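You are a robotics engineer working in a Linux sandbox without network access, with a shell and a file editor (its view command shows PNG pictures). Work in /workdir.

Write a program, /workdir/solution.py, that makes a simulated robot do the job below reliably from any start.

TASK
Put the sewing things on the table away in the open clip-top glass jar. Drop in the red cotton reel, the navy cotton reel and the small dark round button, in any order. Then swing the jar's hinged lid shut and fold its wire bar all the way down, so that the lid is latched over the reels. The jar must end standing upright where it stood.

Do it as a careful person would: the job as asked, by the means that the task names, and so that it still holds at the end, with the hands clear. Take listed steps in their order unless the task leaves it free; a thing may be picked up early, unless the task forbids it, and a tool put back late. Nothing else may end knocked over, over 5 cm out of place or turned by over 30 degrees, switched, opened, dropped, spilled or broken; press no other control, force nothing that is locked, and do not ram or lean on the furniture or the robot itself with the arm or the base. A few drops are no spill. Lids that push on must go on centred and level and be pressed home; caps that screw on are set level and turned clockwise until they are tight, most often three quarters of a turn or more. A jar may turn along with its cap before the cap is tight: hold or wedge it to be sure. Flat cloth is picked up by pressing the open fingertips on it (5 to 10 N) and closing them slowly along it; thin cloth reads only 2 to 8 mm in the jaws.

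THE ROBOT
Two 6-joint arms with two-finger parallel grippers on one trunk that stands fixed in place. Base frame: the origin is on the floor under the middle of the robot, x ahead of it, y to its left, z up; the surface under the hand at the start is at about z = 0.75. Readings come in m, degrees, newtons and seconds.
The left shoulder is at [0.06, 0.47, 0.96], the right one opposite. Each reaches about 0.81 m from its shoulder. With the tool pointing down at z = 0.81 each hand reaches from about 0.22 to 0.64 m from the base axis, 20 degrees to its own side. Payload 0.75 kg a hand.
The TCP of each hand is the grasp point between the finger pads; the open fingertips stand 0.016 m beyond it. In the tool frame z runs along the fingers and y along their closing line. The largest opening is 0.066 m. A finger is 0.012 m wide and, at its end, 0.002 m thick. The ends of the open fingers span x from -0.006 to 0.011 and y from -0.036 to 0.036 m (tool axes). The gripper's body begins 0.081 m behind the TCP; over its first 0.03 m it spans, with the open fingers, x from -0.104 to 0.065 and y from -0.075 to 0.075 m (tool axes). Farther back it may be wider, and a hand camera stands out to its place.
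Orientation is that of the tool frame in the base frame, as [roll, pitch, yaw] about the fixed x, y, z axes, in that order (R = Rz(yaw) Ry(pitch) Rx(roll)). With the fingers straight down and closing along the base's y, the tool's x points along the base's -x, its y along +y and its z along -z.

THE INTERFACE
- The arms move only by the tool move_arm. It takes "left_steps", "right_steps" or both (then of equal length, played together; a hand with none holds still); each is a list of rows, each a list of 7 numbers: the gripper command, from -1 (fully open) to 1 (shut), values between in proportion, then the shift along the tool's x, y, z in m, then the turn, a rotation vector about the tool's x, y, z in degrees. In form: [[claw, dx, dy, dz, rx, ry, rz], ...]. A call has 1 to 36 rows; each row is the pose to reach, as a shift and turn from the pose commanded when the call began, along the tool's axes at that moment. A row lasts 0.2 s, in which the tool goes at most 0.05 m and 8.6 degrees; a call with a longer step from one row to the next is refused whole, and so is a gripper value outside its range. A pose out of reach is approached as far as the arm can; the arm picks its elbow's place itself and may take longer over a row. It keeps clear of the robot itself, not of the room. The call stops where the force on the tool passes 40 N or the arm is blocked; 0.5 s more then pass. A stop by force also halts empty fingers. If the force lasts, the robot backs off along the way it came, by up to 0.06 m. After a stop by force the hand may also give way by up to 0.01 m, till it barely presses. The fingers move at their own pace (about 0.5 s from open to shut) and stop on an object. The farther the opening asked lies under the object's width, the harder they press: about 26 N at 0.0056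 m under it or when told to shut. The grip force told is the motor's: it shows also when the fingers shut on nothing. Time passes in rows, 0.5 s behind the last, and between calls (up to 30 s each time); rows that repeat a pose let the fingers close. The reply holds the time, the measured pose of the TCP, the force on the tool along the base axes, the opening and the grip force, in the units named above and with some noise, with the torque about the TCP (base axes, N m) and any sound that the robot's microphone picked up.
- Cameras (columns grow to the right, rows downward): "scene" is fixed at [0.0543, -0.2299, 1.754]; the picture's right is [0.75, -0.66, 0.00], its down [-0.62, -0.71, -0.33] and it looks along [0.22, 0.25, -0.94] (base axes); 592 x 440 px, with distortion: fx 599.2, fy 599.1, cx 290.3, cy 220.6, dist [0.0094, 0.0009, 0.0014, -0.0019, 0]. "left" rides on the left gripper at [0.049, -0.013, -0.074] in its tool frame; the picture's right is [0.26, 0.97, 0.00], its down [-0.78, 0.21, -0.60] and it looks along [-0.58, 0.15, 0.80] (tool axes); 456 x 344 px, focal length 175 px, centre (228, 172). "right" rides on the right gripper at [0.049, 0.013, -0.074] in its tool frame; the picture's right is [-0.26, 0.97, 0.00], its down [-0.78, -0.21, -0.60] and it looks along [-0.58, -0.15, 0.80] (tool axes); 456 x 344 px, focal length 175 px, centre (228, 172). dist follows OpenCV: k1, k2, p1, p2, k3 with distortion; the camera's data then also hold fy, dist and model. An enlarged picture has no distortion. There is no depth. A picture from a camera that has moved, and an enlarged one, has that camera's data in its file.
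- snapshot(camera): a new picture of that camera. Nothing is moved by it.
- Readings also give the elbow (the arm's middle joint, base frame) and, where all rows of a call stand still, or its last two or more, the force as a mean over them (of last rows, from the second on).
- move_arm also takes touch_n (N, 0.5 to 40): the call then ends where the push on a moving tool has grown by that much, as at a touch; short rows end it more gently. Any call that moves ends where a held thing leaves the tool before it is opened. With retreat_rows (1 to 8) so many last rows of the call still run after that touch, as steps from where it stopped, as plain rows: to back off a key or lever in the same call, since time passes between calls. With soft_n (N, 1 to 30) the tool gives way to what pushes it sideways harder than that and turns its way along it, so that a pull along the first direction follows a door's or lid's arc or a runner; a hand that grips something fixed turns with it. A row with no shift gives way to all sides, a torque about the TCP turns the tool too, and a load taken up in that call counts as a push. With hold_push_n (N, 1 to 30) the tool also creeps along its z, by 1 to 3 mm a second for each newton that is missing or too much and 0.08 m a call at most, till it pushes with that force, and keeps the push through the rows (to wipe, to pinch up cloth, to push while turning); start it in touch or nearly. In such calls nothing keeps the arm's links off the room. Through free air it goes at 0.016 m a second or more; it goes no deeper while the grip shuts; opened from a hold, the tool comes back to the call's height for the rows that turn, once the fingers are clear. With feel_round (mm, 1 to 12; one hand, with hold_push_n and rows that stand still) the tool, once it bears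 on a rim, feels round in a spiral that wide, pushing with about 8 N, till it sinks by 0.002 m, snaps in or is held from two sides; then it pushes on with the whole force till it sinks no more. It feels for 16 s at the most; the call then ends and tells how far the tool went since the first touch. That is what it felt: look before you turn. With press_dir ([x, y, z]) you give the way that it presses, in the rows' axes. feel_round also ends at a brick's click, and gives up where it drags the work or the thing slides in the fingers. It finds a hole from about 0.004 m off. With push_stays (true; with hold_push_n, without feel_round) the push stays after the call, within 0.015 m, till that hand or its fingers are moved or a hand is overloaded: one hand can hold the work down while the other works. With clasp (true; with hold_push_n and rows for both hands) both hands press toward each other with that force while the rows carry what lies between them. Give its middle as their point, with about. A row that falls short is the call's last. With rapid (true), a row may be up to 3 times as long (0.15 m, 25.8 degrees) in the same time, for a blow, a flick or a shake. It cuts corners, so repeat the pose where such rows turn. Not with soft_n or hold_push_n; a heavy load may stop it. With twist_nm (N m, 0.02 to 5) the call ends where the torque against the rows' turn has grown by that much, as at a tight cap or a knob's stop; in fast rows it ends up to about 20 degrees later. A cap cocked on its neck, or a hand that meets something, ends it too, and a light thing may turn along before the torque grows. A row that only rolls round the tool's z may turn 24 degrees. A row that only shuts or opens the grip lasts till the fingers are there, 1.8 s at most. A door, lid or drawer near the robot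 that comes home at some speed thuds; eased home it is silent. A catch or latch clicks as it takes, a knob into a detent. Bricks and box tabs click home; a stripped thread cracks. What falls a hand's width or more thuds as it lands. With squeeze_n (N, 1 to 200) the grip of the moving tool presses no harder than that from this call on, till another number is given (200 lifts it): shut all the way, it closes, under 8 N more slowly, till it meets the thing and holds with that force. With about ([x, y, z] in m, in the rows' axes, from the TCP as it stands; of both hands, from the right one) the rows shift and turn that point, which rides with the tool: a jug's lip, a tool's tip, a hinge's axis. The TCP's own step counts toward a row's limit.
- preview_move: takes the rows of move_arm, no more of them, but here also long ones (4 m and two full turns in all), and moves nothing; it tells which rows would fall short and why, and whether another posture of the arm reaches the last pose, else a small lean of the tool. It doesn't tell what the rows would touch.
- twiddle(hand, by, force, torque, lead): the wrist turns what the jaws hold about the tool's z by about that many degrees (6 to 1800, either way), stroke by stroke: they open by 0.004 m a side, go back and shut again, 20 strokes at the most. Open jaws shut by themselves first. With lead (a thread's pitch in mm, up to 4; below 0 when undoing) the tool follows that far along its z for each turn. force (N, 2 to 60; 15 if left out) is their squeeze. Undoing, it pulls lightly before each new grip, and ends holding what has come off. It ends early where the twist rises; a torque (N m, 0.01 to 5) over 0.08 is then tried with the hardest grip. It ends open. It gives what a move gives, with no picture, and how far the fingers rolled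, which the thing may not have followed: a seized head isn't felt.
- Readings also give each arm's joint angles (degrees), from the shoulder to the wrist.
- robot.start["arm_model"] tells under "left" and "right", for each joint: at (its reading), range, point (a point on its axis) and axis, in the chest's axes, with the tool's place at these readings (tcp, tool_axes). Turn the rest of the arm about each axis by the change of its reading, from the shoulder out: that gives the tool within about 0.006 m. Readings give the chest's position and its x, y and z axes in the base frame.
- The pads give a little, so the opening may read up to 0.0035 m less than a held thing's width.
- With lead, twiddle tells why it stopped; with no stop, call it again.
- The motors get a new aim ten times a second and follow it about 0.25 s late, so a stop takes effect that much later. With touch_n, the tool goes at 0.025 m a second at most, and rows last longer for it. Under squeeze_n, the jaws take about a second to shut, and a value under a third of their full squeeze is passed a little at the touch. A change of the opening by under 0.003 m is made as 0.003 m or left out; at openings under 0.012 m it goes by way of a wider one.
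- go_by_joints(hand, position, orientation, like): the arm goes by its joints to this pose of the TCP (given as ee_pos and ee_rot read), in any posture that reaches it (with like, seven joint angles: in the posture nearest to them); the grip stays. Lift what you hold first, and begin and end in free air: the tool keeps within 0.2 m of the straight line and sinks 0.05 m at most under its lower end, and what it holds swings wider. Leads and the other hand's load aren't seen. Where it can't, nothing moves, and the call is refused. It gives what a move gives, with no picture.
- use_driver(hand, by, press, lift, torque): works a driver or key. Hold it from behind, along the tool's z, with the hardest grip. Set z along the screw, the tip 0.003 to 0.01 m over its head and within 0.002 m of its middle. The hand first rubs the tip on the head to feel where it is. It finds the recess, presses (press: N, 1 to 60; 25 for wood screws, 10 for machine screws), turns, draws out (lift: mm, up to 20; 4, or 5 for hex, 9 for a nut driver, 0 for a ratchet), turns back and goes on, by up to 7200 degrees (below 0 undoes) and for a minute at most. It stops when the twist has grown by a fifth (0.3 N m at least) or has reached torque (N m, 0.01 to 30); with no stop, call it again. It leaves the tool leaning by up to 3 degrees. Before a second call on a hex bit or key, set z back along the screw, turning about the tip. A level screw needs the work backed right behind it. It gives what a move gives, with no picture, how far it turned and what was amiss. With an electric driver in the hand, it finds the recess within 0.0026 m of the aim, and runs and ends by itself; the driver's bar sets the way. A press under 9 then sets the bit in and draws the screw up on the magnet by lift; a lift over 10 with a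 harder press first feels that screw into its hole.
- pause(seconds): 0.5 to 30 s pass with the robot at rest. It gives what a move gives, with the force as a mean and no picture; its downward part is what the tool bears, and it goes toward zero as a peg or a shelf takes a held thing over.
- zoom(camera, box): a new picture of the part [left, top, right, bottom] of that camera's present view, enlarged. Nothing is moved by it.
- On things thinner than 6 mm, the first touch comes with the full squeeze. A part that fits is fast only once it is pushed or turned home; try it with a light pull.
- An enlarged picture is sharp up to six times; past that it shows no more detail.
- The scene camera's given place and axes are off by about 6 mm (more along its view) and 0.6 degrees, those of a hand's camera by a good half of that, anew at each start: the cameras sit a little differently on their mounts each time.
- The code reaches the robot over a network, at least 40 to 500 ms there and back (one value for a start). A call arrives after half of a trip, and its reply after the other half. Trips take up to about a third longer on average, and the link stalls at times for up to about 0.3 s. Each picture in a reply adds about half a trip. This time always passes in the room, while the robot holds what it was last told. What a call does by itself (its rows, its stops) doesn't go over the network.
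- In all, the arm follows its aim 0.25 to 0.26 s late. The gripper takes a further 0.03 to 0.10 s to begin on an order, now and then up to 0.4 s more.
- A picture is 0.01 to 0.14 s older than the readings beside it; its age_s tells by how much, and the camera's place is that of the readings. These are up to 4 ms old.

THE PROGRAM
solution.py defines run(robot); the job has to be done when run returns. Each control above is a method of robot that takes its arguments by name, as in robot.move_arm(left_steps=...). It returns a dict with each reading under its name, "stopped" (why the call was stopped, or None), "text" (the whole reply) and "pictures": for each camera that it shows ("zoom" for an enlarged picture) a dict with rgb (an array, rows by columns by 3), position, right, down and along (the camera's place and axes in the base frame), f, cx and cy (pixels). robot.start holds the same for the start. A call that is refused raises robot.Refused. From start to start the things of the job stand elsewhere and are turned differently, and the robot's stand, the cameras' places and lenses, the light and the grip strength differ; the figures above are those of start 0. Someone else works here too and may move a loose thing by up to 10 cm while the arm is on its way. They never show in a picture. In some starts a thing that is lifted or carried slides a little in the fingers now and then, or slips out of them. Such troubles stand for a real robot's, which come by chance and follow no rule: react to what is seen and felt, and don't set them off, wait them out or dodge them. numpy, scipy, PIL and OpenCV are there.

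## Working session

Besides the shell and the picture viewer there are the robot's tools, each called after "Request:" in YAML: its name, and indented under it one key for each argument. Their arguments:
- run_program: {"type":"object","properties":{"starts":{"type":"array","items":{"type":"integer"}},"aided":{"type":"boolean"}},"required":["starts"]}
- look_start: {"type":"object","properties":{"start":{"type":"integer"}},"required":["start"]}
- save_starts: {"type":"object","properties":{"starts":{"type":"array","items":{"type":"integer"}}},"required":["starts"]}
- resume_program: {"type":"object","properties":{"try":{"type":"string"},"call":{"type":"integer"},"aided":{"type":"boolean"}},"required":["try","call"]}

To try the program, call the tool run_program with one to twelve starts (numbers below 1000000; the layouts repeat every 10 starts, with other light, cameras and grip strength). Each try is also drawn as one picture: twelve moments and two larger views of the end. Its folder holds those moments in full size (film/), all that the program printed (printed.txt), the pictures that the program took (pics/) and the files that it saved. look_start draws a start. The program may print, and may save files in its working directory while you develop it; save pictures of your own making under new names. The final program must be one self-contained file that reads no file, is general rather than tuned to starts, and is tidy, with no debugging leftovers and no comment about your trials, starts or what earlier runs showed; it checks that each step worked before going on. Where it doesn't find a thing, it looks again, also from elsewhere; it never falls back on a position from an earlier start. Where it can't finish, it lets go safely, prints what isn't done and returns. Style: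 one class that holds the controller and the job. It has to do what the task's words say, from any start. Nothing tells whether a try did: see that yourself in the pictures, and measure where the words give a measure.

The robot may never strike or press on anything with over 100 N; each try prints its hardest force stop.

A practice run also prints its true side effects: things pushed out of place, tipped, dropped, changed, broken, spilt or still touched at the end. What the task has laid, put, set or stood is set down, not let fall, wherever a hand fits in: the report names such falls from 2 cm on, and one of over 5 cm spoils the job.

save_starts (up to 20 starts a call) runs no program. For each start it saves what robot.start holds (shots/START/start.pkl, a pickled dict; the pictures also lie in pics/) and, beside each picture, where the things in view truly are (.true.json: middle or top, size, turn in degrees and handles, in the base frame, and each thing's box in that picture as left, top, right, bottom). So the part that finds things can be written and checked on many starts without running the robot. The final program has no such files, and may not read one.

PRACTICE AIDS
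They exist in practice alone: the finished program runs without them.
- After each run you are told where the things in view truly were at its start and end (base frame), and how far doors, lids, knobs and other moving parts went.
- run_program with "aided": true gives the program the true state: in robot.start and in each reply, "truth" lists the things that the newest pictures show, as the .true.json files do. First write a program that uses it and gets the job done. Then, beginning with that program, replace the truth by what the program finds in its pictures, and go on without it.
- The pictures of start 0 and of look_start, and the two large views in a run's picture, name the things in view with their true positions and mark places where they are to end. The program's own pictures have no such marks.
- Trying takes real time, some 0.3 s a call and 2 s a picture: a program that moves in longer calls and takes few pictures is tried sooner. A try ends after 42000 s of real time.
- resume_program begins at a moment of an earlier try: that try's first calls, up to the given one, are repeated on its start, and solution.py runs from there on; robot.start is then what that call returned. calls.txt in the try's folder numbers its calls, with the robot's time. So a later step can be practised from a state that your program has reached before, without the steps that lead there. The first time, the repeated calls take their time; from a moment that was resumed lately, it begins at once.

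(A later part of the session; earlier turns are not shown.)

```bash
cd /workdir && cat src/d_job.py
```

```text
# ---------------------------------------------------------------- the controller and the job

SPARE_REACH = 0.024                 # nearer to full stretch, the joints' friction reads as a large force
TRAVEL_ROOM = 0.025                 # kept round the hand on its way
WORK_ROOM = 0.003                   # the least that is kept round it where it creeps
APPROACH = 0.08                     # length of the straight way in to a grasp or a drop
MOST_STEPS, MOST_SETBACKS = 40, 5   # in all, and of one kind
# The scene picture in four parts, to be enlarged.
QUARTERS = ([0, 0, 298, 224], [294, 0, 592, 224], [0, 216, 298, 440], [294, 216, 592, 440])


def cheapest(plans):
    return min(filter(None, plans), key=lambda plan: plan.cost, default=None)


class Job:
    """Drives both arms: finds the things, drops them into the jar, shuts the lid and folds the bar."""

    def __init__(self, robot):
        self.robot = robot
        self.state = robot.start
        self.gap = dict.fromkeys(HANDS, WIDEST)                 # the opening last asked for
        self.load = dict.fromkeys(HANDS)                        # the thing held, placed in the tool's frame
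        self.lead = {hand: np.zeros(6) for hand in HANDS}       # where each joint's command lies within its friction
        self.errors = {hand: np.zeros(9) for hand in HANDS}     # of the six joint readings, and of the arm's place
        self.doubt = {hand: np.diag(ERROR_AT_FIRST ** 2) for hand in HANDS}
        self.mount = {hand: np.zeros(3) for hand in HANDS}      # from a hand camera's given place to its true one
        self.finger_shots = {hand: [] for hand in HANDS}        # views of the open fingers
        self.scene = make_view(robot.start["pictures"]["scene"])
        self.scene_shift = np.zeros(3)                          # from the scene camera's given place to its true one
        self.cloth = self.pattern = None                        # the map of the table, and where it is patterned
        self.jar = self.jar_view = None                         # the jar's place, and the view it was measured in
        self.lid, self.bar = LID_OPEN, BAR_OPEN
        self.clicked = False                                    # the latch has been heard to take
        self.jar_in_doubt = False                               # a hand's camera has just missed the jar
        self.hold_jar = False                                   # the bar needs one hand to bear on the lid
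        self.surveyed, self.fixtures, self.things = False, [], []
        self.misses = []                                        # places where a grasp came to nothing
        self.fallen = None                                      # the thing that last left a hand in the air
        self.outside = ["reel", "reel", "button"]               # what is still to go into the jar
        self.setbacks = Counter()
        self.done = False

    # ------------------------------------------------------------ moving

    def call(self, control, **arguments):
        """Use one of the robot's controls, and keep its readings."""
        reply = getattr(self.robot, control)(**arguments)
        if "left_ee_pos" in reply:
            self.state = reply
        self.clicked |= "click" in str(reply.get("heard"))
        return reply

    def reading(self, hand):
        """The pose of the TCP as the motors tell it."""
        R = Rotation.from_euler("xyz", self.state[f"{hand}_ee_rot"], degrees=True).as_matrix()
        return np.array(self.state[f"{hand}_ee_pos"]), R

    def joints(self, hand):
        return posture(hand, *self.reading(hand))[0]

    def pose_at(self, hand, joints, errors=None):
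        """The true poses of the TCP at these joint readings."""
        errors = self.errors[hand] if errors is None else errors
        p, R = tool_pose(hand, joints + errors[:6])
        return p + errors[6:], R

    def pose(self, hand):
        """The true pose of the TCP, as far as it is known."""
        return self.pose_at(hand, self.joints(hand))

    def arm(self, hand, p, R):
        """For true poses of the TCP: the joint readings, elbows, wrists, and the reach left to spare."""
        joints, elbow, wrist, spare = posture(hand, p - self.errors[hand][6:], R)
        return joints - self.errors[hand][:6], elbow, wrist, spare

    def move(self, hand, way, step=0.035):
        """Go through these true poses. The joints stick, so each is led by its friction in the way it has to turn."""
        poses = spaced([self.pose(hand), *way], step, 7.0)
        for first in range(0, len(poses), 16):
            joints = self.arm(hand, *map(np.array, zip(self.pose(hand), *poses[first:first + 16])))[0]
            leads = [self.lead[hand]]
            for change in np.diff(joints, axis=0):
                leads.append(leads[-1] + np.minimum(abs(change) / 0.15, 1) * (np.sign(change) * FRICTION - leads[-1]))
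            aims = list(zip(*tool_pose(hand, joints + SAG + leads)))
            rows = [[claw_for(self.gap[hand]), *step_between(aims[0], aim)] for aim in spaced(aims, 0.048, 8.4)]
            stopped = self.call("move_arm", **{f"{hand}_steps": rows})["stopped"]
            short = (joints[-1] - self.joints(hand)) * (abs(leads[-1]) < 0.95 * FRICTION)
            self.lead[hand] = np.clip(-SAG if stopped else leads[-1] + short, -FRICTION, FRICTION)
            if self.load[hand] and self.state[f"{hand}_finger_gap"] < 0.001:
                self.let_go(hand)
                raise RuntimeError(f"the {self.fallen.kind} has slipped out of the fingers")
            if stopped:
                raise RuntimeError(f"the {hand} arm was stopped: {stopped}")

    def creep(self, hand, goal, step=0.02):
        """Go straight to a pose in short calls, each of which makes good what the one before fell short."""
        for pose in spaced([self.pose(hand), goal], step, 6.0):
            self.move(hand, [pose], step=0.008)

    def settle(self, hand, goal, within):
        """Correct the hand till it is so near a pose."""
        for _ in range(3):
            if np.linalg.norm(self.pose(hand)[0] - goal[0]) > within:
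                self.move(hand, [goal], step=0.008)

    def press(self, hand, way, most):
        """Go on along a direction in small steps, till the hand is held up by what it touches."""
        start, R = self.pose(hand)
        behind = 0.0
        for _ in range(int(most / 0.002)):
            gone = (self.pose(hand)[0] - start) @ way
            self.move(hand, [(start + (gone + 0.002) * way, R)])
            behind = max(behind + gone + 0.002 - (self.pose(hand)[0] - start) @ way, 0)
            if behind > 0.003:
                return

    def grip(self, hand, gap):
        """Ask for this opening, and return the one reached."""
        if gap != self.gap[hand]:
            self.gap[hand] = gap
            self.call("move_arm", **{f"{hand}_steps": [[claw_for(gap), 0, 0, 0, 0, 0, 0]]})
        return self.state[f"{hand}_finger_gap"]

    def travel(self, hand, goal):
        """Go to a pose by a way that is clear of everything known, with the other hand out of the way."""
        self.park(OTHER[hand])
        self.follow_route(hand, goal)

    def follow_route(self, hand, goal):
        """Go to a pose by the way with the most room."""
        legs = next(filter(None, (self.route(hand, self.pose(hand), goal, share * TRAVEL_ROOM) for share in (1, 0.7, 0.4))), None)
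        if legs is None:
            raise RuntimeError(f"no clear way for the {hand} hand")
        for leg in legs:
            self.move(hand, leg)
        self.settle(hand, goal, 0.006)

    def park(self, hand):
        """The hand goes to its side, out of the scene camera's view."""
        if np.linalg.norm(self.pose(hand)[0] - rest_pose(hand)[0]) > 0.05:
            self.back_out(hand)
            self.follow_route(hand, rest_pose(hand))

    def back_out(self, hand):
        """If the hand is close to something, leave it along the line with the most room."""
        p, R = self.pose(hand)
        solids = self.surroundings(hand)
        if self.room(hand, p, R, solids) < 0.015:
            ways = unit(lattice([0, 1], [0, 1], [0, 1])[1:] @ [Z, unit((p - self.jar[:3]) * [1, 1, 0]), -R[:, 2]])
            lines = p + ways[:, None] * np.linspace(0.005, 0.06, 12)[:, None]
            Rs = np.broadcast_to(R, (*lines.shape, 3))
            merit = np.minimum(self.room(hand, lines, Rs, solids), 0.02).sum(1) + self.reaches(hand, lines, Rs).mean(1)
            self.creep(hand, (lines[merit.argmax(), -1], R))

    # ------------------------------------------------------------ planning

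    def solids(self, without=None, **angles):
        """What a hand must keep clear of; lid and bar may be given other angles, or None to leave them out."""
        jar = [] if self.jar is None else jar_solids(self.jar, **{"lid": self.lid, "bar": self.bar, **angles})
        return [STAND, *self.fixtures, *jar, *(thing_solid(thing) for thing in self.things if thing is not without)]

    def arm_solids(self, hand, p, R):
        """A gripper at this pose, and its forearm."""
        _, elbow, wrist, _ = self.arm(hand, p, R)
        width = self.gap[hand] / 2 + 0.028
        fingers = [-0.026, -width, -0.076], [0.031, width, 0.016]
        return [box(low, high, p, R) for low, high in [fingers, *GRIPPER_BODY]] + [cylinder(wrist, elbow, 0.04)]

    def surroundings(self, hand):
        """All that a travelling hand must keep clear of, the other arm included."""
        return [*self.solids(), TABLE_TOP, *self.arm_solids(OTHER[hand], *self.pose(OTHER[hand]))]

    def reaches(self, hand, p, R):
        """Which of these poses the arm can take with ease."""
        joints, _, _, spare = self.arm(hand, p, R)
        return (spare > SPARE_REACH) & (joints > JOINT_LOW).all(-1) & (joints < JOINT_HIGH).all(-1)

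    def room(self, hand, p, R, solids, gap=None, load=None):
        """At each pose, the least distance from the solids to the gripper, its load and the forearm."""
        load = load or self.load[hand]
        if gap is None:
            gap = 2 * load.radius if load else self.gap[hand]
        _, elbow, wrist, _ = self.arm(hand, p, R)
        forearm = wrist[..., None, :] + np.linspace(0, 1, 8)[:, None] * (elbow - wrist)[..., None, :]
        rooms = [distance([*solids, TABLE_TOP], placed(BODY_POINTS, p, R)).min(-1),
                 distance(solids, placed(finger_points(gap), p, R)).min(-1), distance(solids, forearm).min(-1) - 0.04]
        if load:
            rooms.append(distance(solids, p + R @ load.place) - np.hypot(load.radius, load.height / 2))
        return np.min(rooms, 0)

    def route(self, hand, start, goal, margin):
        """The shortest clear way by at most two poses between, as legs along which the joints turn evenly."""
        solids = self.surroundings(hand)
        ends = [(p, float(self.room(hand, p, R, solids))) for p, R in (start, goal)]
        if ends[1][1] < 0:
            return None

        def leg(a, b, fine):
            return self.pose_at(hand, np.linspace(a, b, max(2, int(np.ceil(abs(b - a).max() / fine)) + 1)))

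        def clear(a, b):
            p, R = leg(a, b, 3.0)
            needed = np.min([np.minimum(margin, room - 0.003 + 0.2 * np.linalg.norm(p - end, axis=1)) for end, room in ends], 0)
            return (self.room(hand, p, R, solids) > needed).all()

        def length(a, b):
            return np.linalg.norm((b - a) * [1.5, 1.5, 1.2, 0.5, 0.6, 0.3], axis=-1)

        def near(p, R):
            own = self.arm(hand, p, R)[0]
            away = unit((p - shoulder(hand)) * [1, 1, 0])
            back, up, inward, lean = lattice([0, 0.05], [0, 0.04, 0.08, 0.13, 0.19, 0.26], [0, 0.07], [0, 15, 30]).T
            ps = p - np.outer(back, R[:, 2]) + np.outer(up, Z) - np.outer(inward, away)
            Rs = turn(np.cross(away, Z), lean) @ R
            good = self.reaches(hand, ps, Rs) & (self.room(hand, ps, Rs, solids) > margin) & (ps[:, 2] < 1.2)
            return np.array([own] + [q for q in self.arm(hand, ps[good], Rs[good])[0] if length(own, q) > 1])

        first, last = near(*start), near(*goal)
        total = (length(first[0], first) + 15 * (np.arange(len(first)) > 0))[:, None] + length(first[:, None], last) \
            + length(last, last[0]) + 15 * (np.arange(len(last)) > 0)
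        leaves = cache(lambda i: i == 0 or clear(first[0], first[i]))
        arrives = cache(lambda j: j == 0 or clear(last[j], last[0]))
        for i, j in zip(*np.unravel_index(np.argsort(total, axis=None), total.shape)):
            if leaves(i) and arrives(j) and clear(first[i], last[j]):
                stops = [first[0], *first[i:i + bool(i)], *last[j:j + bool(j)], last[0]]
                return [list(zip(*leg(a, b, 4.0)))[1:] for a, b in zip(stops, stops[1:])]
        return None

    def outlook(self, p, R):
        """The share of the hand camera's view that falls on the cloth's known pattern."""
        rays = unit(lattice([-1.6, -1.0, -0.5], [-1.0, -0.5, 0, 0.5, 1.0], [0.7])) @ np.swapaxes(R, -1, -2)
        eye = placed(EYE[None], p, R)
        ground = eye + rays * (eye[..., 2:] - TABLE) / np.maximum(-rays[..., 2:], 1e-3)
        return (read(self.pattern, project(self.cloth, ground)) * (rays[..., 2] < -0.4)).mean(-1)

    def choose(self, hand, p, R, cost, slack):
        """The best of many ways, each a row of places p at one orientation R, as a plan; None if none will do.

        slack tells for some of the ways how much more room they have than they need.
        """
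        joints, _, _, spare = self.arm(hand, p, R[:, None])
        cost = (cost + 2.0 * np.maximum(0.6 - self.outlook(p[:, 0], R), 0) + abs(joints[:, 0, 5]) / 400
                + np.maximum(0.05 - spare.min(1), 0) / 0.04 + np.maximum(30 - joints[..., 4].min(1), 0) / 30)
        cost[~self.reaches(hand, p, R[:, None]).all(1)] = np.inf
        order = np.argsort(cost)[:np.isfinite(cost).sum()]
        best = None
        for batch in np.array_split(order, len(order) // 40 + 1):
            if len(batch) == 0 or (best and cost[batch[0]] > best.cost):
                break
            spare = slack(p[batch], R[batch, None])
            total = np.where(spare > 0, cost[batch] + 6.0 * np.exp(-abs(spare) / 0.004), np.inf)
            if total.min() < (best.cost if best else np.inf):
                i = batch[total.argmin()]
                best = SimpleNamespace(hand=hand, places=p[i], R=R[i], cost=total.min())
        return best

    def plan_grasp(self, hand, thing):
        """The way in to a thing, from above down to its grasp. An upright reel may also be taken high up and askew."""
        upright = thing.kind == "reel" and thing.axis[2] > 0.5
        styles = np.array([[0, 0], [0, 0.010], [15, 0.006], [-15, 0.006], [28, 0.011], [-28, 0.011]][:6 if upright else 1])
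        yaw, lean, steep, style = lattice(np.arange(0, 360, 7.5), np.arange(-56, 57, 8), [0, 1], range(len(styles))).T
        roll, rise = styles[style.astype(int)].T
        R = pointing(yaw, lean, yaw) @ turn(X, roll)
        backs = APPROACH * np.array([1, 0.65, 0.35, 0.15, 0])
        p = (grasp_place(thing, R) + np.outer(rise, Z))[:, None] + backs[:, None] * unit(np.outer(steep, Z) - R[..., 2])[:, None]
        askew = abs(R[..., 1] @ thing.axis)
        cost = (lean / (18 if thing.kind == "button" else 28)) ** 2 + (askew / 0.14) ** 2 + rise / 0.005 + 0.3 * steep
        solids = self.solids(without=thing)
        return self.choose(hand, p, R, np.where(askew < 0.5, cost, np.inf), lambda p, R: (
            self.room(hand, p, R, solids, opening_for(thing)) - WORK_ROOM - 0.17 * backs).min(1))

    def plan_drop(self, hand, load):
        """The way from above the jar into its mouth, as deep as the hand fits."""
        away = heading(self.jar[:3] - shoulder(hand))
        yaw, lean, aside, level = lattice(np.arange(0, 360, 15), np.arange(0, 51, 10), [-40, 0, 40],
                                          np.arange(-0.035, 0.03, 0.008)).T
        R = pointing(yaw, lean, away + aside)
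        centre = from_jar(self.jar, RIM * Z) + np.outer(level, Z) + 0.012 * R[..., 2] * [1, 1, 0]
        backs = APPROACH * np.array([1, 0.65, 0.35, 0.15, 0])
        p = (centre - R @ load.place)[:, None] + backs[:, None] * unit(Z - R[..., 2])[:, None]
        cost = (lean / 35) ** 2 + (level + 0.035 + 4 * np.maximum(level, 0)) / 0.02
        solids = self.solids()
        return self.choose(hand, p, R, np.where((lean == 0) & (aside != 0), np.inf, cost), lambda p, R: (
            self.room(hand, p, R, solids, 2 * load.radius + 0.008, load) - 2 * WORK_ROOM - 0.14 * backs).min(1))

    def plan_set_down(self, hand, load):
        """The way down to a free place on the cloth within the other hand's reach, with the load level as it was."""
        x, y, yaw = lattice(np.arange(0.23, 0.56, 0.03), np.arange(-0.30, 0.31, 0.03), np.arange(-180, 180, 15)).T
        places, R = np.c_[x, y, np.full(len(x), load.level)], turn(Z, yaw) @ load.taken_with
        backs = APPROACH * np.array([1, 0.5, 0])
        p = (places - R @ load.place)[:, None] + backs[:, None] * Z
        solids = self.solids()
        far = np.linalg.norm(places - shoulder(OTHER[hand]), axis=1)
        hidden = sight_room(solids, self.cloth.p, places) < 0.03
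        cost = ((np.maximum(far - 0.56, 0) + np.maximum(0.11 - distance(solids, places), 0)) / 0.01
                + np.linalg.norm(places - self.pose(hand)[0], axis=1) / 0.1 + 2 * hidden)
        cost[read(self.pattern, project(self.cloth, places)) < 0.95] = np.inf
        return self.choose(hand, p, R, cost, lambda p, R: (self.room(hand, p, R, solids, WIDEST) - 0.015 - 0.1 * backs).min(1))

    def plan_push(self, hand, tips, stages, lean_cost):
        """The way that takes the shut fingertips through these places.

        stages holds for each place the solids to keep clear of, and the room needed.
        lean_cost rates the tool's yaw, its lean and the heading of that, in the jar's frame.
        """
        yaw, lean, toward = lattice(np.arange(0, 360, 15), np.arange(0, 65, 8), np.arange(0, 360, 15)).T
        R = pointing(yaw + self.jar[3], lean, toward + self.jar[3])
        p = tips - (R @ TIP)[:, None]
        cost = np.where((lean == 0) & (toward != 0), np.inf, lean_cost(np.radians(yaw), lean, np.radians(toward)))
        return self.choose(hand, p, R, cost, lambda p, R: np.min(
            [self.room(hand, p[:, k], R[:, 0], solids, 0.0) - needed for k, (solids, needed) in enumerate(stages)], 0))

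    def plan_lid(self, hand, radius):
        """The way down behind the lid, so far from its hinge, and round with it till it is shut."""
        behind = on_lid([radius, 0, LID_THICKNESS + 0.115 - radius], self.lid)
        arc = [on_lid([np.interp(a, [0, 40], [0.060, radius]), 0, LID_THICKNESS + 0.003], a)
               for a in np.linspace(self.lid, 0, 2 + int(self.lid / 12))]
        stages = [(self.solids(), 0.018), (self.solids(), 0.006)] + [(self.solids(lid=None), 0.006)] * len(arc)
        tips = from_jar(self.jar, [behind + 0.045 * Z, behind, *arc])
        return self.plan_push(hand, tips, stages, lambda yaw, lean, toward: (
            (lean / 40) ** 2 + lean * (1 - np.cos(toward)) / 40 + 0.5 * abs(np.sin(2 * yaw)) + (radius - 0.075) / 0.005))

    def plan_bar(self, hand):
        """The way down onto the bar's end, and round with it till it lies on the jar.

        The broad ends of the fingers lie across the wire and lean inward, so the push goes through the jar's foot.
        """
        first = max(self.bar, 30)
        arc = [on_bar([BAR_LENGTH + np.interp(a, [0, 40], [0.004, 0]), 0, np.interp(a, [0, 40], [0.007, 0.001])], a)
               for a in np.linspace(first, 0, 2 + int(first / 10))]
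        off = unit(arc[0] - arc[1] + 0.002 * X)
        stages = [(self.solids(), 0.018), (self.solids(), 0.002)] + [(self.solids(bar=None), -0.003)] * len(arc)
        tips = from_jar(self.jar, [arc[0] + 0.04 * off + 0.02 * (X + Z), arc[0] + 0.015 * off, *arc])
        return self.plan_push(hand, tips, stages, lambda yaw, lean, toward: (
            (lean / 50) ** 2 + np.maximum(32 + lean * np.cos(toward), 0) / 20 + 3 * np.sin(yaw) ** 2))

    def plan_hold(self, push):
        """The way down onto the shut lid for the other hand, clear of the hand that makes this push."""
        pusher = [solid for place in push.places[[0, 1, -1]] for solid in self.arm_solids(push.hand, place, push.R)]
        tips = from_jar(self.jar, on_lid([JAR_RADIUS - 0.01, 0, LID_THICKNESS], 0) + np.outer([0.05, 0.015, 0.003], Z))
        stages = [(self.solids(), 0.018), (self.solids(), 0.006), (pusher, 0.03)]
        return self.plan_push(OTHER[push.hand], tips, stages, lambda yaw, lean, toward: (lean / 40) ** 2)

    def plan_rake(self, thing):
        """The way in over a flat thing, down behind it, and along the cloth with it to a place where it can be gripped."""
        solids = self.solids(without=thing)
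        shifts = np.vstack([length * circle(16) for length in (0.04, 0.07)])
        free = distance(solids, thing.place + shifts[:, None] * np.linspace(0.25, 1, 4)[:, None])
        stages = [(self.solids(), 0.015)] + [(self.solids(), WORK_ROOM)] * 3 + [(solids, WORK_ROOM)] * 2
        for i in np.argsort(-free.mean(1)):
            behind = thing.place - (thing.radius + 0.014) * unit(shifts[i])
            tips = behind + np.outer([1, 0.5, 0, 0, 0.5, 1], shifts[i]) + np.outer([0.05, 0.02, 0.013, 0, 0, 0], Z)
            moved = changed(thing, place=thing.place + shifts[i])
            if (free[i].min() > thing.radius and distance(solids, behind) > 0.008
                    and any(self.plan_grasp(hand, moved) for hand in HANDS)):
                along = np.radians(heading(shifts[i]) - self.jar[3])
                plan = cheapest(self.plan_push(hand, tips, stages, lambda yaw, lean, toward: (
                    (lean / 40) ** 2 + lean * np.maximum(np.cos(toward - along), 0) / 15)) for hand in HANDS)
                if plan:
                    return plan
        return None

    def plan_look(self, places, weights):
        """The hand and pose whose camera sees the most of these weighted places, and which of them it sees."""
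        p = lattice(np.arange(0.24, 0.62, 0.07), np.arange(-0.40, 0.41, 0.08), [TABLE + 0.15, TABLE + 0.24])
        solids = self.solids()
        clear = np.array([sight_room(solids, at + 0.07 * Z, places) > 0.008 for at in p])
        best = 0, None, None, None
        for hand, R in product(HANDS, pointing(np.arange(0, 360, 45))):
            Rs = np.broadcast_to(R, (len(p), 3, 3))
            good = self.reaches(hand, p, Rs) & (self.room(hand, p, Rs, solids, WIDEST) > TRAVEL_ROOM)
            x, y, z = np.moveaxis((places - p[:, None]) @ R - EYE, -1, 0)
            framed = (-0.4 * z < x) & (x < 0.05 * z) & (abs(y) < 0.8 * z) & (x * x + y * y + z * z < 0.38 ** 2)
            sees = clear & framed & good[:, None]
            i = (sees @ weights).argmax()
            best = max(best, (sees[i] @ weights, hand, (p[i], R), sees[i]), key=lambda option: option[0])
        return best[1:]
```

```bash
cd /workdir && cat src/e_job.py
```

```text
    # ------------------------------------------------------------ looking

    def zoom(self, box):
        """An enlarged part of the scene picture, as a view."""
        view = make_view(self.call("zoom", camera="scene", box=box)["pictures"]["zoom"])
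        return changed(view, p=view.p + self.scene_shift)

    def zoom_on(self, place, half):
        """An enlarged scene picture of what lies within so far of a place."""
        size = self.scene.rgb.shape[1::-1]
        reach = np.array([4 / 3, 1]) * half * self.scene.f / np.linalg.norm(place - self.scene.p)
        middle = np.clip(project(self.scene, place - self.scene_shift), reach, size - reach)
        return self.zoom([int(v) for v in (*(middle - reach), *(middle + reach))])

    def hand_view(self, hand, picture):
        """A hand camera's picture as a view in the tool's frame; the open fingers in it tell how the camera sits."""
        p, R = self.reading(hand)
        shot = make_view(picture)
        shot = changed(shot, p=R.T @ (shot.p - p), R=R.T @ shot.R)
        gap = self.state[f"{hand}_finger_gap"]
        if gap > WIDEST - 0.001 and len(self.finger_shots[hand]) < 5:
            self.finger_shots[hand].append(shot)
            error, fit = mount_error(self.finger_shots[hand])
            if fit > 0.4:
                self.mount[hand] = error
        return without_fingers(changed(shot, p=shot.p + self.mount[hand]), gap)

    def look(self, hand):
        """A view from the hand's camera; the cloth in it tells where the hand truly is."""
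        shot = self.hand_view(hand, self.call("snapshot", camera=hand)["pictures"][hand])
        joints = self.joints(hand)

        def camera(errors):
            p, R = self.pose_at(hand, joints, errors)
            return changed(shot, p=p + R @ shot.p, R=R @ shot.R)

        doubt = self.doubt[hand] + np.diag(ERROR_DRIFT ** 2)
        self.errors[hand], self.doubt[hand] = locate(self.cloth, camera, self.errors[hand], doubt)
        return camera(self.errors[hand])

    def map_table(self):
        """Draw the table as the scene camera sees it."""
        self.cloth = levelled([self.zoom(box) for box in QUARTERS])
        colourful = np.linalg.norm(lab(self.cloth.rgb)[..., 1:] - 128, axis=2) > 22
        self.pattern = np.minimum(1.5 * cv2.blur(colourful.astype(np.float32), (41, 41)), 1)

    def jar_guesses(self):
        """Where the jar may be: where it was, then by the map, then by the hands' cameras."""
        if self.jar is not None:
            yield self.jar
        yield find_jar(self.cloth, self.lid, self.bar)
        for hand in HANDS:
            for pose in overview_poses(hand):
                self.travel(hand, pose)
                guess = find_jar(levelled([self.look(hand)]), self.lid, self.bar)
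                self.park(hand)
                yield guess

    def measure_jar(self, rise=0.0):
        """Measure the jar's place and the angles of its lid and bar in an enlarged scene picture."""
        for guess in self.jar_guesses():
            if guess is not None:
                view = self.zoom_on(from_jar(guess, RIM * Z), 0.115)
                found = fit_jar_state(view, guess, self.lid, self.bar, rise)
                if found:
                    self.jar, self.lid, self.bar = found
                    self.jar_view = view
                    return
        raise RuntimeError("the jar isn't found")

    def sightings(self, top):
        """The things that a levelled view shows lying free on the table, the likeliest first."""
        screens = [STAND, *self.fixtures, cylinder(*from_jar(self.jar, [TABLE * Z, (TABLE + 0.05) * Z]), JAR_RADIUS)]
        found = [thing for thing in find_things(top)
                 if sight_room(screens, top.p, thing.place) > 0.002 and self.misses_at(thing) < 4]
        return sorted(found, key=lambda thing: 0.1 * self.misses_at(thing) - thing.score)

    def misses_at(self, thing):
        """How often a grasp at this thing's place has come to nothing."""
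        return sum(np.linalg.norm(place - thing.place) < 0.008 for place in self.misses)

    def note(self, sightings):
        """Add these to the things known, as far as there are such things still to be found."""
        for thing in sightings:
            if (sum(other.kind == thing.kind for other in self.things) < self.outside.count(thing.kind)
                    and all(np.linalg.norm(other.place - thing.place) > 0.02 for other in self.things)):
                self.things.append(thing)

    def shift_scene(self, shift):
        """Correct the scene camera's place, and the jar's with it."""
        self.scene_shift += shift
        self.jar[:3] += shift

    def survey(self):
        """Correct the scene camera's place, and find what else stands on the table.

        The jar's known size tells the camera's height. What both arms seem to be off along the table is the camera's error.
        """
        for hand in HANDS:
            self.move(hand, [rest_pose(hand)])
            self.hand_view(hand, self.call("snapshot", camera=hand)["pictures"][hand])
        self.map_table()
        self.measure_jar(rise=0.02)
        ray = from_jar(self.jar, RIM * Z) - self.scene.p
        self.shift_scene(-ray * self.jar[2] / ray[2])
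        self.map_table()
        views = [self.cloth]
        for hand in HANDS:
            for pose in overview_poses(hand):
                self.travel(hand, pose)
                views.append(self.look(hand))
        shift = -np.mean([self.errors[hand][6:] for hand in HANDS], 0) * [1, 1, 0]
        self.shift_scene(shift)
        self.errors = {hand: self.errors[hand] + np.r_[np.zeros(6), shift] for hand in HANDS}
        views = [changed(view, p=view.p + shift) for view in views]
        self.fixtures = find_mill(views) + find_dish(views) + find_green_things(views)
        self.surveyed = True

    def review(self):
        """With the hands out of the way, see how everything stands, and whether what fell is in the jar."""
        for hand in HANDS:
            self.park(hand)
        before = self.jar_view
        self.map_table()
        self.measure_jar()
        seen = self.sightings(self.cloth)
        if self.fallen:
            kind, place = self.fallen.kind, self.fallen.place
            over_mouth = np.linalg.norm(place[:2] - self.jar[:2]) < MOUTH_RADIUS
            off_table = sum(thing.kind == kind for thing in seen) < self.outside.count(kind)
            if sum([over_mouth, off_table, floor_changed(self.jar, before, self.jar_view)]) >= 2:
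                self.outside.remove(kind)
            self.fallen = None
        self.things = []
        self.note(seen)

    def search(self):
        """Look round with the hands' cameras, first where the scene camera can't see, till another thing shows."""
        places = lattice(np.arange(0.20, 0.72, 0.02), np.arange(-0.44, 0.45, 0.02), [TABLE + 0.01])
        places = places[distance(self.solids(), places) > 0.008]
        weights = np.where(sight_room(self.solids(), self.cloth.p, places) < 0.015, 20.0, 1.0)
        weights *= np.exp(-np.linalg.norm(places[:, :2] - self.jar[:2], axis=1) / 0.15)
        known = len(self.things)
        for _ in range(20):
            hand, pose, sees = self.plan_look(places, weights)
            if hand is None or len(self.things) > known:
                return
            self.grip(hand, WIDEST)
            self.travel(hand, pose)
            self.note(self.sightings(levelled([self.look(hand)], slant=1.8)))
            weights[sees] *= 0.1

    # ------------------------------------------------------------ the job

    def fetch(self):
        """Take hold of the thing that is easiest to put away."""
        for _ in range(3):
            plan = self.best_grasp()
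            if plan is None and len(self.things) < len(self.outside):
                self.search()
                plan = self.best_grasp()
            if plan is None:
                return self.rake_out()
            try:
                if self.reach_for(plan):
                    return self.pick(plan)
            except RuntimeError:
                self.misses.append(plan.thing.place)
                raise
            self.back_out(plan.hand)

    def rake_out(self):
        """Where no hand fits round the button, push it to a freer place with the shut fingertips."""
        button = next((thing for thing in self.things if thing.kind == "button"), None)
        plan = button and self.plan_rake(button)
        if plan is None:
            raise RuntimeError("nothing that is still outside is found within reach")
        hand, R = plan.hand, plan.R
        self.misses.append(button.place)
        self.grip(hand, 0.0)
        self.travel(hand, (plan.places[0], R))
        for place in plan.places[1:3]:
            self.look(hand)
            self.creep(hand, (place, R))
        self.settle(hand, (plan.places[2], R), 0.002)
        self.creep(hand, (plan.places[3] + 0.004 * Z, R))
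        self.press(hand, -Z, 0.014)
        self.creep(hand, (self.pose(hand)[0] + 0.002 * Z, R))
        self.creep(hand, (self.pose(hand)[0] + plan.places[-1] - plan.places[3], R), step=0.008)
        self.creep(hand, (plan.places[0], R))

    def best_grasp(self):
        """The grasp of any known thing by either hand that makes for the easiest way into the jar."""
        plans = []
        for thing, hand in product(self.things, HANDS):
            plan = self.plan_grasp(hand, thing)
            if plan:
                load = changed(thing, place=plan.R.T @ (thing.place - plan.places[-1]))
                drop = self.plan_drop(hand, load)
                plans.append(changed(plan, thing=thing, cost=plan.cost + (drop.cost if drop else 30) + 5 * self.misses_at(thing)))
        return cheapest(plans)

    def reach_for(self, plan):
        """Go down round a thing, looking at it again on the way. False if it now lies so that it needs another plan."""
        hand, thing, R = plan.hand, plan.thing, plan.R
        place, axis = thing.place, thing.axis
        self.grip(hand, WIDEST if self.room(hand, plan.places[0], R, self.solids(), WIDEST) > TRAVEL_ROOM else opening_for(thing))
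        self.travel(hand, (plan.places[0], R))
        for here, there in ((0, 1), (1, 3), (3, 4)):
            seen = spot(self.look(hand), thing)
            if seen:
                thing.place, thing.axis = seen.place, seen.axis
            elif not self.misses_at(thing):
                raise RuntimeError(f"the {thing.kind} isn't where it was seen")
            if np.linalg.norm(thing.place - place) > 0.012 or abs(thing.axis @ axis) < 0.95:
                return False
            places = plan.places + thing.place - place
            self.grip(hand, opening_for(thing))
            self.settle(hand, (places[here], R), 0.003)
            self.creep(hand, (places[there] + 0.004 * (thing.kind == "button") * Z, R))
        return True

    def pick(self, plan):
        """Grip the thing between the fingers, and lift it."""
        hand, thing = plan.hand, plan.thing
        if thing.kind == "button":
            self.press(hand, -Z, 0.014)
        if abs(self.grip(hand, 0.0) - 2 * thing.radius) > 0.009:
            self.grip(hand, opening_for(thing))
            raise RuntimeError(f"the fingers missed the {thing.kind}")
        p, R = self.pose(hand)
        self.things = [other for other in self.things if other is not thing]
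        self.load[hand] = changed(thing, place=R.T @ (thing.place - p), level=thing.place[2], taken_with=R)
        self.creep(hand, (p + 0.01 * Z, R))
        self.creep(hand, (p + plan.places[0] - plan.places[-1], R), step=0.035)

    def let_go(self, hand):
        """Note that the load leaves the hand, here."""
        p, R = self.pose(hand)
        self.fallen, self.load[hand] = changed(self.load[hand], place=p + R @ self.load[hand].place), None

    def deliver(self, hand):
        """Carry the load into the jar's mouth and let it go; if this hand can't get there, leave it to the other."""
        plan = self.plan_drop(hand, self.load[hand])
        if plan is None:
            return self.set_down(hand)
        self.travel(hand, (plan.places[0], plan.R))
        self.check_jar(hand)
        self.creep(hand, (plan.places[2], plan.R))
        self.look(hand)
        self.creep(hand, (plan.places[-1], plan.R))
        self.let_go(hand)
        self.grip(hand, self.state[f"{hand}_finger_gap"] + 0.012)
        self.creep(hand, (plan.places[0], plan.R), step=0.03)

    def check_jar(self, hand):
        """Look from the hand, and break off if the jar isn't where it was, unless the scene camera has just confirmed it."""
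        shown = shows_jar(self.look(hand), self.jar, self.lid, self.bar)
        self.jar_in_doubt = not (shown or self.jar_in_doubt)
        if self.jar_in_doubt:
            raise RuntimeError("the jar isn't where it was seen")

    def set_down(self, hand):
        """Stand the load on a free place of the cloth."""
        load = self.load[hand]
        plan = self.plan_set_down(hand, load)
        if plan is None:
            raise RuntimeError(f"no free place for the {load.kind}")
        self.travel(hand, (plan.places[0], plan.R))
        for height in (0.03, 0.008):
            self.look(hand)
            self.creep(hand, (plan.places[-1] + height * Z, plan.R))
        self.lower(hand)

    def lower(self, hand):
        """Go straight down till the load bears on something, let it go there, and rise."""
        load = self.load[hand]
        self.press(hand, -Z, self.pose(hand)[0][2] - TABLE + 0.01)
        p, R = self.pose(hand)
        self.load[hand] = None
        self.things.append(changed(load, place=p + R @ load.place))
        self.grip(hand, opening_for(load))
        self.creep(hand, (p + APPROACH * Z, R))

    def line_up(self, plan):
        """Bring the shut fingertips to the second place of a push."""
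        hand, R = plan.hand, plan.R
        self.grip(hand, 0.0)
        self.follow_route(hand, (plan.places[0], R))
        self.check_jar(hand)
        self.settle(hand, (plan.places[0], R), 0.003)
        self.creep(hand, (plan.places[1], R))
        self.look(hand)

    def shut_lid(self):
        """Push the lid round its hinge with the shut fingertips, and press it home."""
        plan = cheapest(self.plan_lid(hand, radius) for hand, radius in product(HANDS, (0.075, 0.088)))
        if plan is None:
            raise RuntimeError("no hand can get at the lid")
        hand, R = plan.hand, plan.R
        self.line_up(plan)
        for place in plan.places[2:-2]:
            self.creep(hand, (place, R))
        self.look(hand)
        for place in plan.places[-2:]:
            self.creep(hand, (place, R), step=0.008)
        self.press(hand, -Z, 0.014)
        self.lid = 0.0
        self.hold_jar = placed(TIP[None], *self.pose(hand))[0, 2] > RIM + LID_THICKNESS + 0.005

    def bear_on_lid(self, plan):
        """Press the lid down and keep pressing, so that the jar can't slide away from the other hand."""
        self.line_up(plan)
        self.creep(plan.hand, (plan.places[-1], plan.R), step=0.008)
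        self.call("move_arm", **{f"{plan.hand}_steps": [[claw_for(0.0), 0, 0, 0, 0, 0, 0]] * 8},
                  hold_push_n=10, press_dir=(plan.R.T @ -Z).tolist(), push_stays=True)

    def fold_bar(self):
        """Sweep the bar down, and go on down and inward till the latch clicks."""
        plan = cheapest(map(self.plan_bar, HANDS))
        if plan is None:
            raise RuntimeError("no hand can get at the wire bar")
        hand, R = plan.hand, plan.R
        hold = self.hold_jar and self.plan_hold(plan)
        if hold:
            self.bear_on_lid(hold)
        self.line_up(plan)
        self.settle(hand, (plan.places[1], R), 0.002)
        self.clicked = False
        beyond = plan.places[-1] - np.outer(np.arange(0.0015, 0.008, 0.0015), turn(Z, self.jar[3]) @ X + Z)
        for place in [*plan.places[2:], *beyond]:
            self.creep(hand, (place, R), step=0.008)
            if self.clicked:
                self.bar = 0.0
                return
        self.hold_jar = True
        raise RuntimeError("the wire bar hasn't clicked home")

    def left_to_do(self):
        left = [f"put the {kind} into the jar" for kind in self.outside]
        if self.lid:
            left.append("shut the lid")
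        if self.bar or not self.clicked:
            left.append("fold the wire bar home")
        return left

    def step(self):
        """Do the next thing that the state of the job calls for."""
        carrier = next((hand for hand in HANDS if self.load[hand]), None)
        if not self.surveyed:
            self.survey()
        if not carrier or self.jar_in_doubt:
            self.review()
        if carrier:
            self.deliver(carrier)
        elif self.outside:
            self.fetch()
        elif self.lid:
            self.shut_lid()
        elif self.left_to_do():
            self.fold_bar()
        else:
            self.done = True

    def attempt(self, action, *arguments):
        """Do something, and tell and count what goes wrong in it."""
        try:
            action(*arguments)
        except (RuntimeError, ValueError, self.robot.Refused) as setback:
            print(f"Setback: {setback}.")
            self.setbacks[str(setback)] += 1

    def run(self):
        """Take step after step, till the job is done or one setback keeps coming back."""
        for hand in HANDS:
            self.hand_view(hand, self.state["pictures"][hand])
        for _ in range(MOST_STEPS):
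            self.attempt(self.step)
            if self.done:
                return
            if max(self.setbacks.values(), default=0) == MOST_SETBACKS:
                break
        self.stand_down()
        print("Not done: " + "; ".join(self.left_to_do() or ["the last look at the jar"]) + ".")

    def stand_down(self):
        """Put down what is held, at a free place or else straight below, and take the hands away."""
        for hand, way_down in product(HANDS, (self.set_down, self.lower)):
            if self.load[hand]:
                self.attempt(way_down, hand)
        for hand in HANDS:
            self.attempt(self.park, hand)


def run(robot):
    Job(robot).run()
```

```bash
cd /workdir && cat dev/margins.py dev/ok.py dev/load.py dev/build.sh dev/lint.py dev/trace.py
```

```text
import re,sys
for d in sys.argv[1:]:
    L=open(d+'/log.txt').read(); lines=L.split('\n')
    first=next(l for l in lines if l.startswith('SEEN'))
    sc=re.findall(r"\('(\w+)', array\(\[[^\]]*\]\), ([\d.]+)",first)
    sup=[]; cur=[]
    for l in lines:
        if 'fit_jar' in l: cur.append(float(l.split()[-1]))
        elif l.startswith('   JAR'): sup.append(max(cur)); cur=[]
    spots=[float(l.rstrip(')').split()[-1]) if 'None' not in l else 0 for l in lines if l.startswith('   spot')]
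    F=max(int(x) for x in re.findall(r' F (\d+) gap',L))
    extra=max(len(re.findall(r"\('\w+', array",l))-len(re.findall(r"'\w+'",l.split('] ')[-1] if False else l[l.rindex('[',0,l.index(']',l.index('] ',l.index('SEEN'))+1) if False else len(l)):])) for l in lines if l.startswith('SEEN [')) if False else ''
    print(d[-3:],' '.join(k[0]+v for k,v in sc),'| jar',min(sup),'| spot',sorted(spots)[:2],'| F',F,'| floor',''.join(x[0] for x in re.findall(r'floor_changed (\w+)',L)),'| shows',''.join(x[0] for x in re.findall(r'shows_jar (\w+)',L)),'| clicks',L.count('click'),'hold' if 'bear_on' in L else '')
# verdict from the traced truth
import sys,re,math
for d in sys.argv[1:]:
    L=open(d+'/log.txt').read(); l=L.strip().split('\n')[-1]
    g=lambda k:[float(x) for x in re.search(k+r' ?\[(.*?)\]',l)[1].split(',')]
    j=g('jar'); j0=[float(x) for x in re.search(r'jar \[(.*?)\]',L)[1].split(',')]
    ins=[math.hypot(g(k)[0]-j[0],g(k)[1]-j[1])<.042 for k in ('red','nav','coa')]
    lid,bar=(float(re.search(k+r' (\S+)',l)[1]) for k in ('lid','bar'))
    ev=[x[6:70] for x in L.split('\n') if x.startswith('!!!!!')]
    st=' '.join(f"{k}x{L.count('===== '+k)}" for k,n in (('search',0),('set_down',0),('reach_for',3),('fold_bar',1),('shut_lid',1)) if L.count('===== '+k)>n)
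    print(d[5:],'OK ' if all(ins) and abs(lid)<1 and bar<1 else 'BAD',l.split()[1],f'jar moved {1e3*math.hypot(j[0]-j0[0],j[1]-j0[1]):.0f}',st,'failedlooks',L.count('FAILED'),'tilt' if re.search(r'tilt ([2-9]|\d\d)',L) else '',ev)
import pickle,time,glob,json
exec(''.join(open(f'/workdir/src/{f}.py').read() for f in ('a_head','b_vision','b2_things','b3_hand','c_arm','c2_solids','b4_fixtures','d_job','e_job')))
np.set_printoptions(precision=3, suppress=True, linewidth=200)
#!/bin/sh
cd /workdir; cat src/a_head.py src/b_vision.py src/b2_things.py src/b3_hand.py src/c_arm.py src/c2_solids.py src/b4_fixtures.py src/d_job.py src/e_job.py "$@" > solution.py
import ast,re,builtins
s=open('/workdir/solution.py').read(); t=ast.parse(s)
names=set()
for n in ast.walk(t):
    if isinstance(n,ast.FunctionDef): 
        names.add(n.name)
        args=[a.arg for a in n.args.args]; used={x.id for x in ast.walk(n) if isinstance(x,ast.Name) and isinstance(x.ctx,ast.Load)}
        stored={x.id for x in ast.walk(n) if isinstance(x,ast.Name) and isinstance(x.ctx,ast.Store)}
        un=[a for a in [*args,*stored] if a not in used and a!='_']
        if un: print('unused in',n.name,un)
for n in t.body:
    if isinstance(n,ast.Assign): names|={x.id for tg in n.targets for x in ast.walk(tg) if isinstance(x,ast.Name)}
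    if isinstance(n,(ast.Import,ast.ImportFrom)): names|={a.asname or a.name for a in n.names}
print('unused',[n for n in names if len(re.findall(r'\b'+n+r'\b',s))<2])
known=names|set(dir(builtins))|{'Job'}|{x.id for x in ast.walk(t) if isinstance(x,ast.Name) and isinstance(x.ctx,ast.Store)}|{x.arg for x in ast.walk(t) if isinstance(x,ast.arg)}
print('undefined',{x.id for x in ast.walk(t) if isinstance(x,ast.Name)}-known)
attrs={x.attr for x in ast.walk(t) if isinstance(x,ast.Attribute) and isinstance(x.value,ast.Name) and x.value.id=='self' and isinstance(x.ctx,ast.Store)}
print('unknown attrs',{x.attr for x in ast.walk(t) if isinstance(x,ast.Attribute) and isinstance(x.value,ast.Name) and x.value.id=='self'}-attrs-names)
print('no doc:',[n.name for b in (t.body,[c for c in t.body if isinstance(c,ast.ClassDef)][0].body) for n in b if isinstance(n,ast.FunctionDef) and not ast.get_docstring(n)])
print(len(s.split('\n')))


import time
np.set_printoptions(precision=4, suppress=True, linewidth=220)
LOG = open('log.txt', 'w')
def log(*a): print(*a, file=LOG, flush=True)
def describe(R):
    z=R[:,2]; return f"[lean {np.degrees(np.arccos(np.clip(-z[2],-1,1))):.0f} to {heading(z):.0f} yaw {heading(-R[:,0]):.0f}]"
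_fit_jar_state, _mount_error, _spot, _floor_changed, _fit_jar = fit_jar_state, mount_error, spot, floor_changed, fit_jar
JV = []
def fit_jar(view, fields, guess, *a):
    r = _fit_jar(view, fields, guess, *a); log('   fit_jar', r[0], 'd', ((r[0]-guess)*[1e3,1e3,1e3,1]).round(1), f'support {r[1]:.2f}'); return r
def fit_jar_state(view, guess, *a):
    r = _fit_jar_state(view, guess, *a); log('   JAR', r); JV.append((view, guess, a, r, dict(JOB.truth))); return r
def mount_error(*a):
    r = _mount_error(*a); log('   mount', (r[0]*1000).round(1), round(r[1],2)); return r
def spot(view, thing):
    r = _spot(view, thing); log('   spot', thing.kind, r and (r.place, ((r.place-thing.place)*1000).round(1), round(r.score, 2))); return r
def floor_changed(*a):
    r = _floor_changed(*a); log('   floor_changed', r); return r
_cm = cloth_matches; NM = []
def cloth_matches(*a):
    r = _cm(*a); NM.append(len(r[0])); return r
_shows_jar = shows_jar
def shows_jar(*a):
    r = _shows_jar(*a); log('   shows_jar', r); return r
class Traced(Job):
    def __init__(s, robot):
        super().__init__(robot); s.truth = {}; s.n = 0; s.notet(robot.start); s.last=''
    def notet(s, rep):
        for t in rep.get('truth') or []: s.truth[t['name']] = t
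    def tr(s):
        T = s.truth
        if 'empty preserving jar' not in T: return ''
        j = T['empty preserving jar']
        parts = [f"lid {T['empty preserving jar lid']['now']}", f"bar {T['empty preserving jar clip']['now']}", f"jar {j['centre']} {j['yaw']-90} tilt {j['tilt']}"]
        parts += [f"{n[:3]}{T[n]['centre']}/{T[n].get('tilt','')}" for n in ('red cotton reel','navy cotton reel','coat button','sponge','hand coffee mill') if n in T]
        new = ' '.join(p for p in parts if p not in s.last).replace(', ',','); s.last = parts; return new
    def call(s, control, **a):
        rep = super().call(control, **a); s.n += 1; s.notet(rep); s.rep = rep
        if control=='move_arm': s.raw.append((a,{k:v for k,v in rep.items() if k not in ('pictures','truth')}))
        return rep
    def extra(s):
        return ' '.join(f'{k.upper()}:{s.rep[k]}' for k in ('heard','stopped') if s.rep.get(k))
    def move(s, hand, way, *a, **k):
        try: return super().move(hand, way, *a, **k)
        finally:
            p, R = s.pose(hand)
            log(f"#{s.n} t{s.state['time_s']:.0f} mv {hand[0]}{len(way)}", way[-1][0], 'err', ((p-way[-1][0])*1000).round(1), round(angle_between(R, way[-1][1]), 1), 'F', round(np.linalg.norm(s.state[hand+'_ft_force'])), 'gap', s.state[hand+'_finger_gap'], s.tr(), s.extra())
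    def grip(s, hand, gap):
        n = s.n; r = super().grip(hand, gap)
        if n != s.n: log(f'#{s.n} grip', hand, round(gap,4), '->', r, s.state[hand+'_gripper_force'], s.tr(), s.extra())
        return r
    def look(s, hand):
        p, R = s.pose(hand); old = s.errors[hand]; v = super().look(hand); q, Q = s.pose(hand)
        log(f'#{s.n} LOOK', hand, 'FAILED' if old is s.errors[hand] else '', 'change', ((q-p)*1000).round(1), round(angle_between(R, Q), 1), 'errors', (s.errors[hand]*([1]*6+[1e3]*3)).round(1), 'matches', NM[-3:], s.tr())
        s.looks.append((s.n, hand, s.rep['pictures'][hand], {k: v for k, v in s.state.items() if k not in ('pictures', 'truth')}, len(s.cloths) - 1, s.jar, s.lid, s.bar))
        s.views.append((s.n, hand, v, s.pose(hand), s.jar, s.lid, s.bar, dict(s.truth))); return v
    views = []; raw = []; maps = []; looks = []; cloths = []
    def map_table(s):
        super().map_table(); s.cloths.append(changed(s.cloth, rgb=cv2.imencode('.png', s.cloth.rgb)[1], seen=np.packbits(s.cloth.seen)))
    def sightings(s, top):
        r = super().sightings(top); log('SEEN', [(t.kind, t.place[:2], round(t.score, 2), *([round(heading(t.axis))] if t.axis[2]<.5 else [])) for t in r], len(s.fixtures), s.outside, s.tr())
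        if top is s.cloth: s.maps.append((s.n, changed(top, rgb=cv2.imencode('.jpg', top.rgb, [1, 97])[1], seen=None), dict(s.truth), s.jar))
        return r
    def follow_route(s, hand, goal):
        log('TRAVEL', hand, goal[0], describe(goal[1])); return super().follow_route(hand, goal)
    def line_up(s, r):
        log('PUSH', r.hand, round(r.cost,1), describe(turn(Z,-s.jar[3])@r.R)); return super().line_up(r)
    def press(s, hand, *a):
        super().press(hand, *a); log('   pressed: tip z', round(placed(TIP[None], *s.pose(hand))[0, 2], 4))
def _step(name):
    def f(s, *a, **k):
        log('=====', name, f'#{s.n}', *[x for x in a if isinstance(x, str)], *[f'{x.hand} {x.thing.kind} cost {x.cost:.1f}' for x in a if hasattr(x, 'thing')])
        try: return getattr(Job, name)(s, *a, **k)
        except RuntimeError as e:
            log('!!!!!', name, e); raise
        except Exception as e:
            import traceback; log('!!!!! ERROR', name, traceback.format_exc()); raise
    setattr(Traced, name, f)
for _n in ('survey', 'reach_for', 'pick', 'bear_on_lid', 'deliver', 'set_down', 'shut_lid', 'fold_bar', 'search', 'review', 'stand_down', 'rake_out', 'lower'):
    if hasattr(Job, _n): _step(_n)
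def run(robot):
    import pickle
    global JOB
    JOB = job = globals().get('Experiment', Traced)(robot)
    try: job.run()
    except Exception as e:
        import traceback; log('!!!!! CRASH', traceback.format_exc()); print('CRASH', repr(e), traceback.extract_tb(e.__traceback__)[-1][1:3])
    finally:
        job.last = ''; log('END', job.n, 'calls', job.tr())
        pickle.dump(dict(cloth=job.cloth, views=job.views, raw=job.raw, jv=JV, maps=job.maps, looks=job.looks, cloths=job.cloths, shots=job.finger_shots), open('views.pkl', 'wb'))
```

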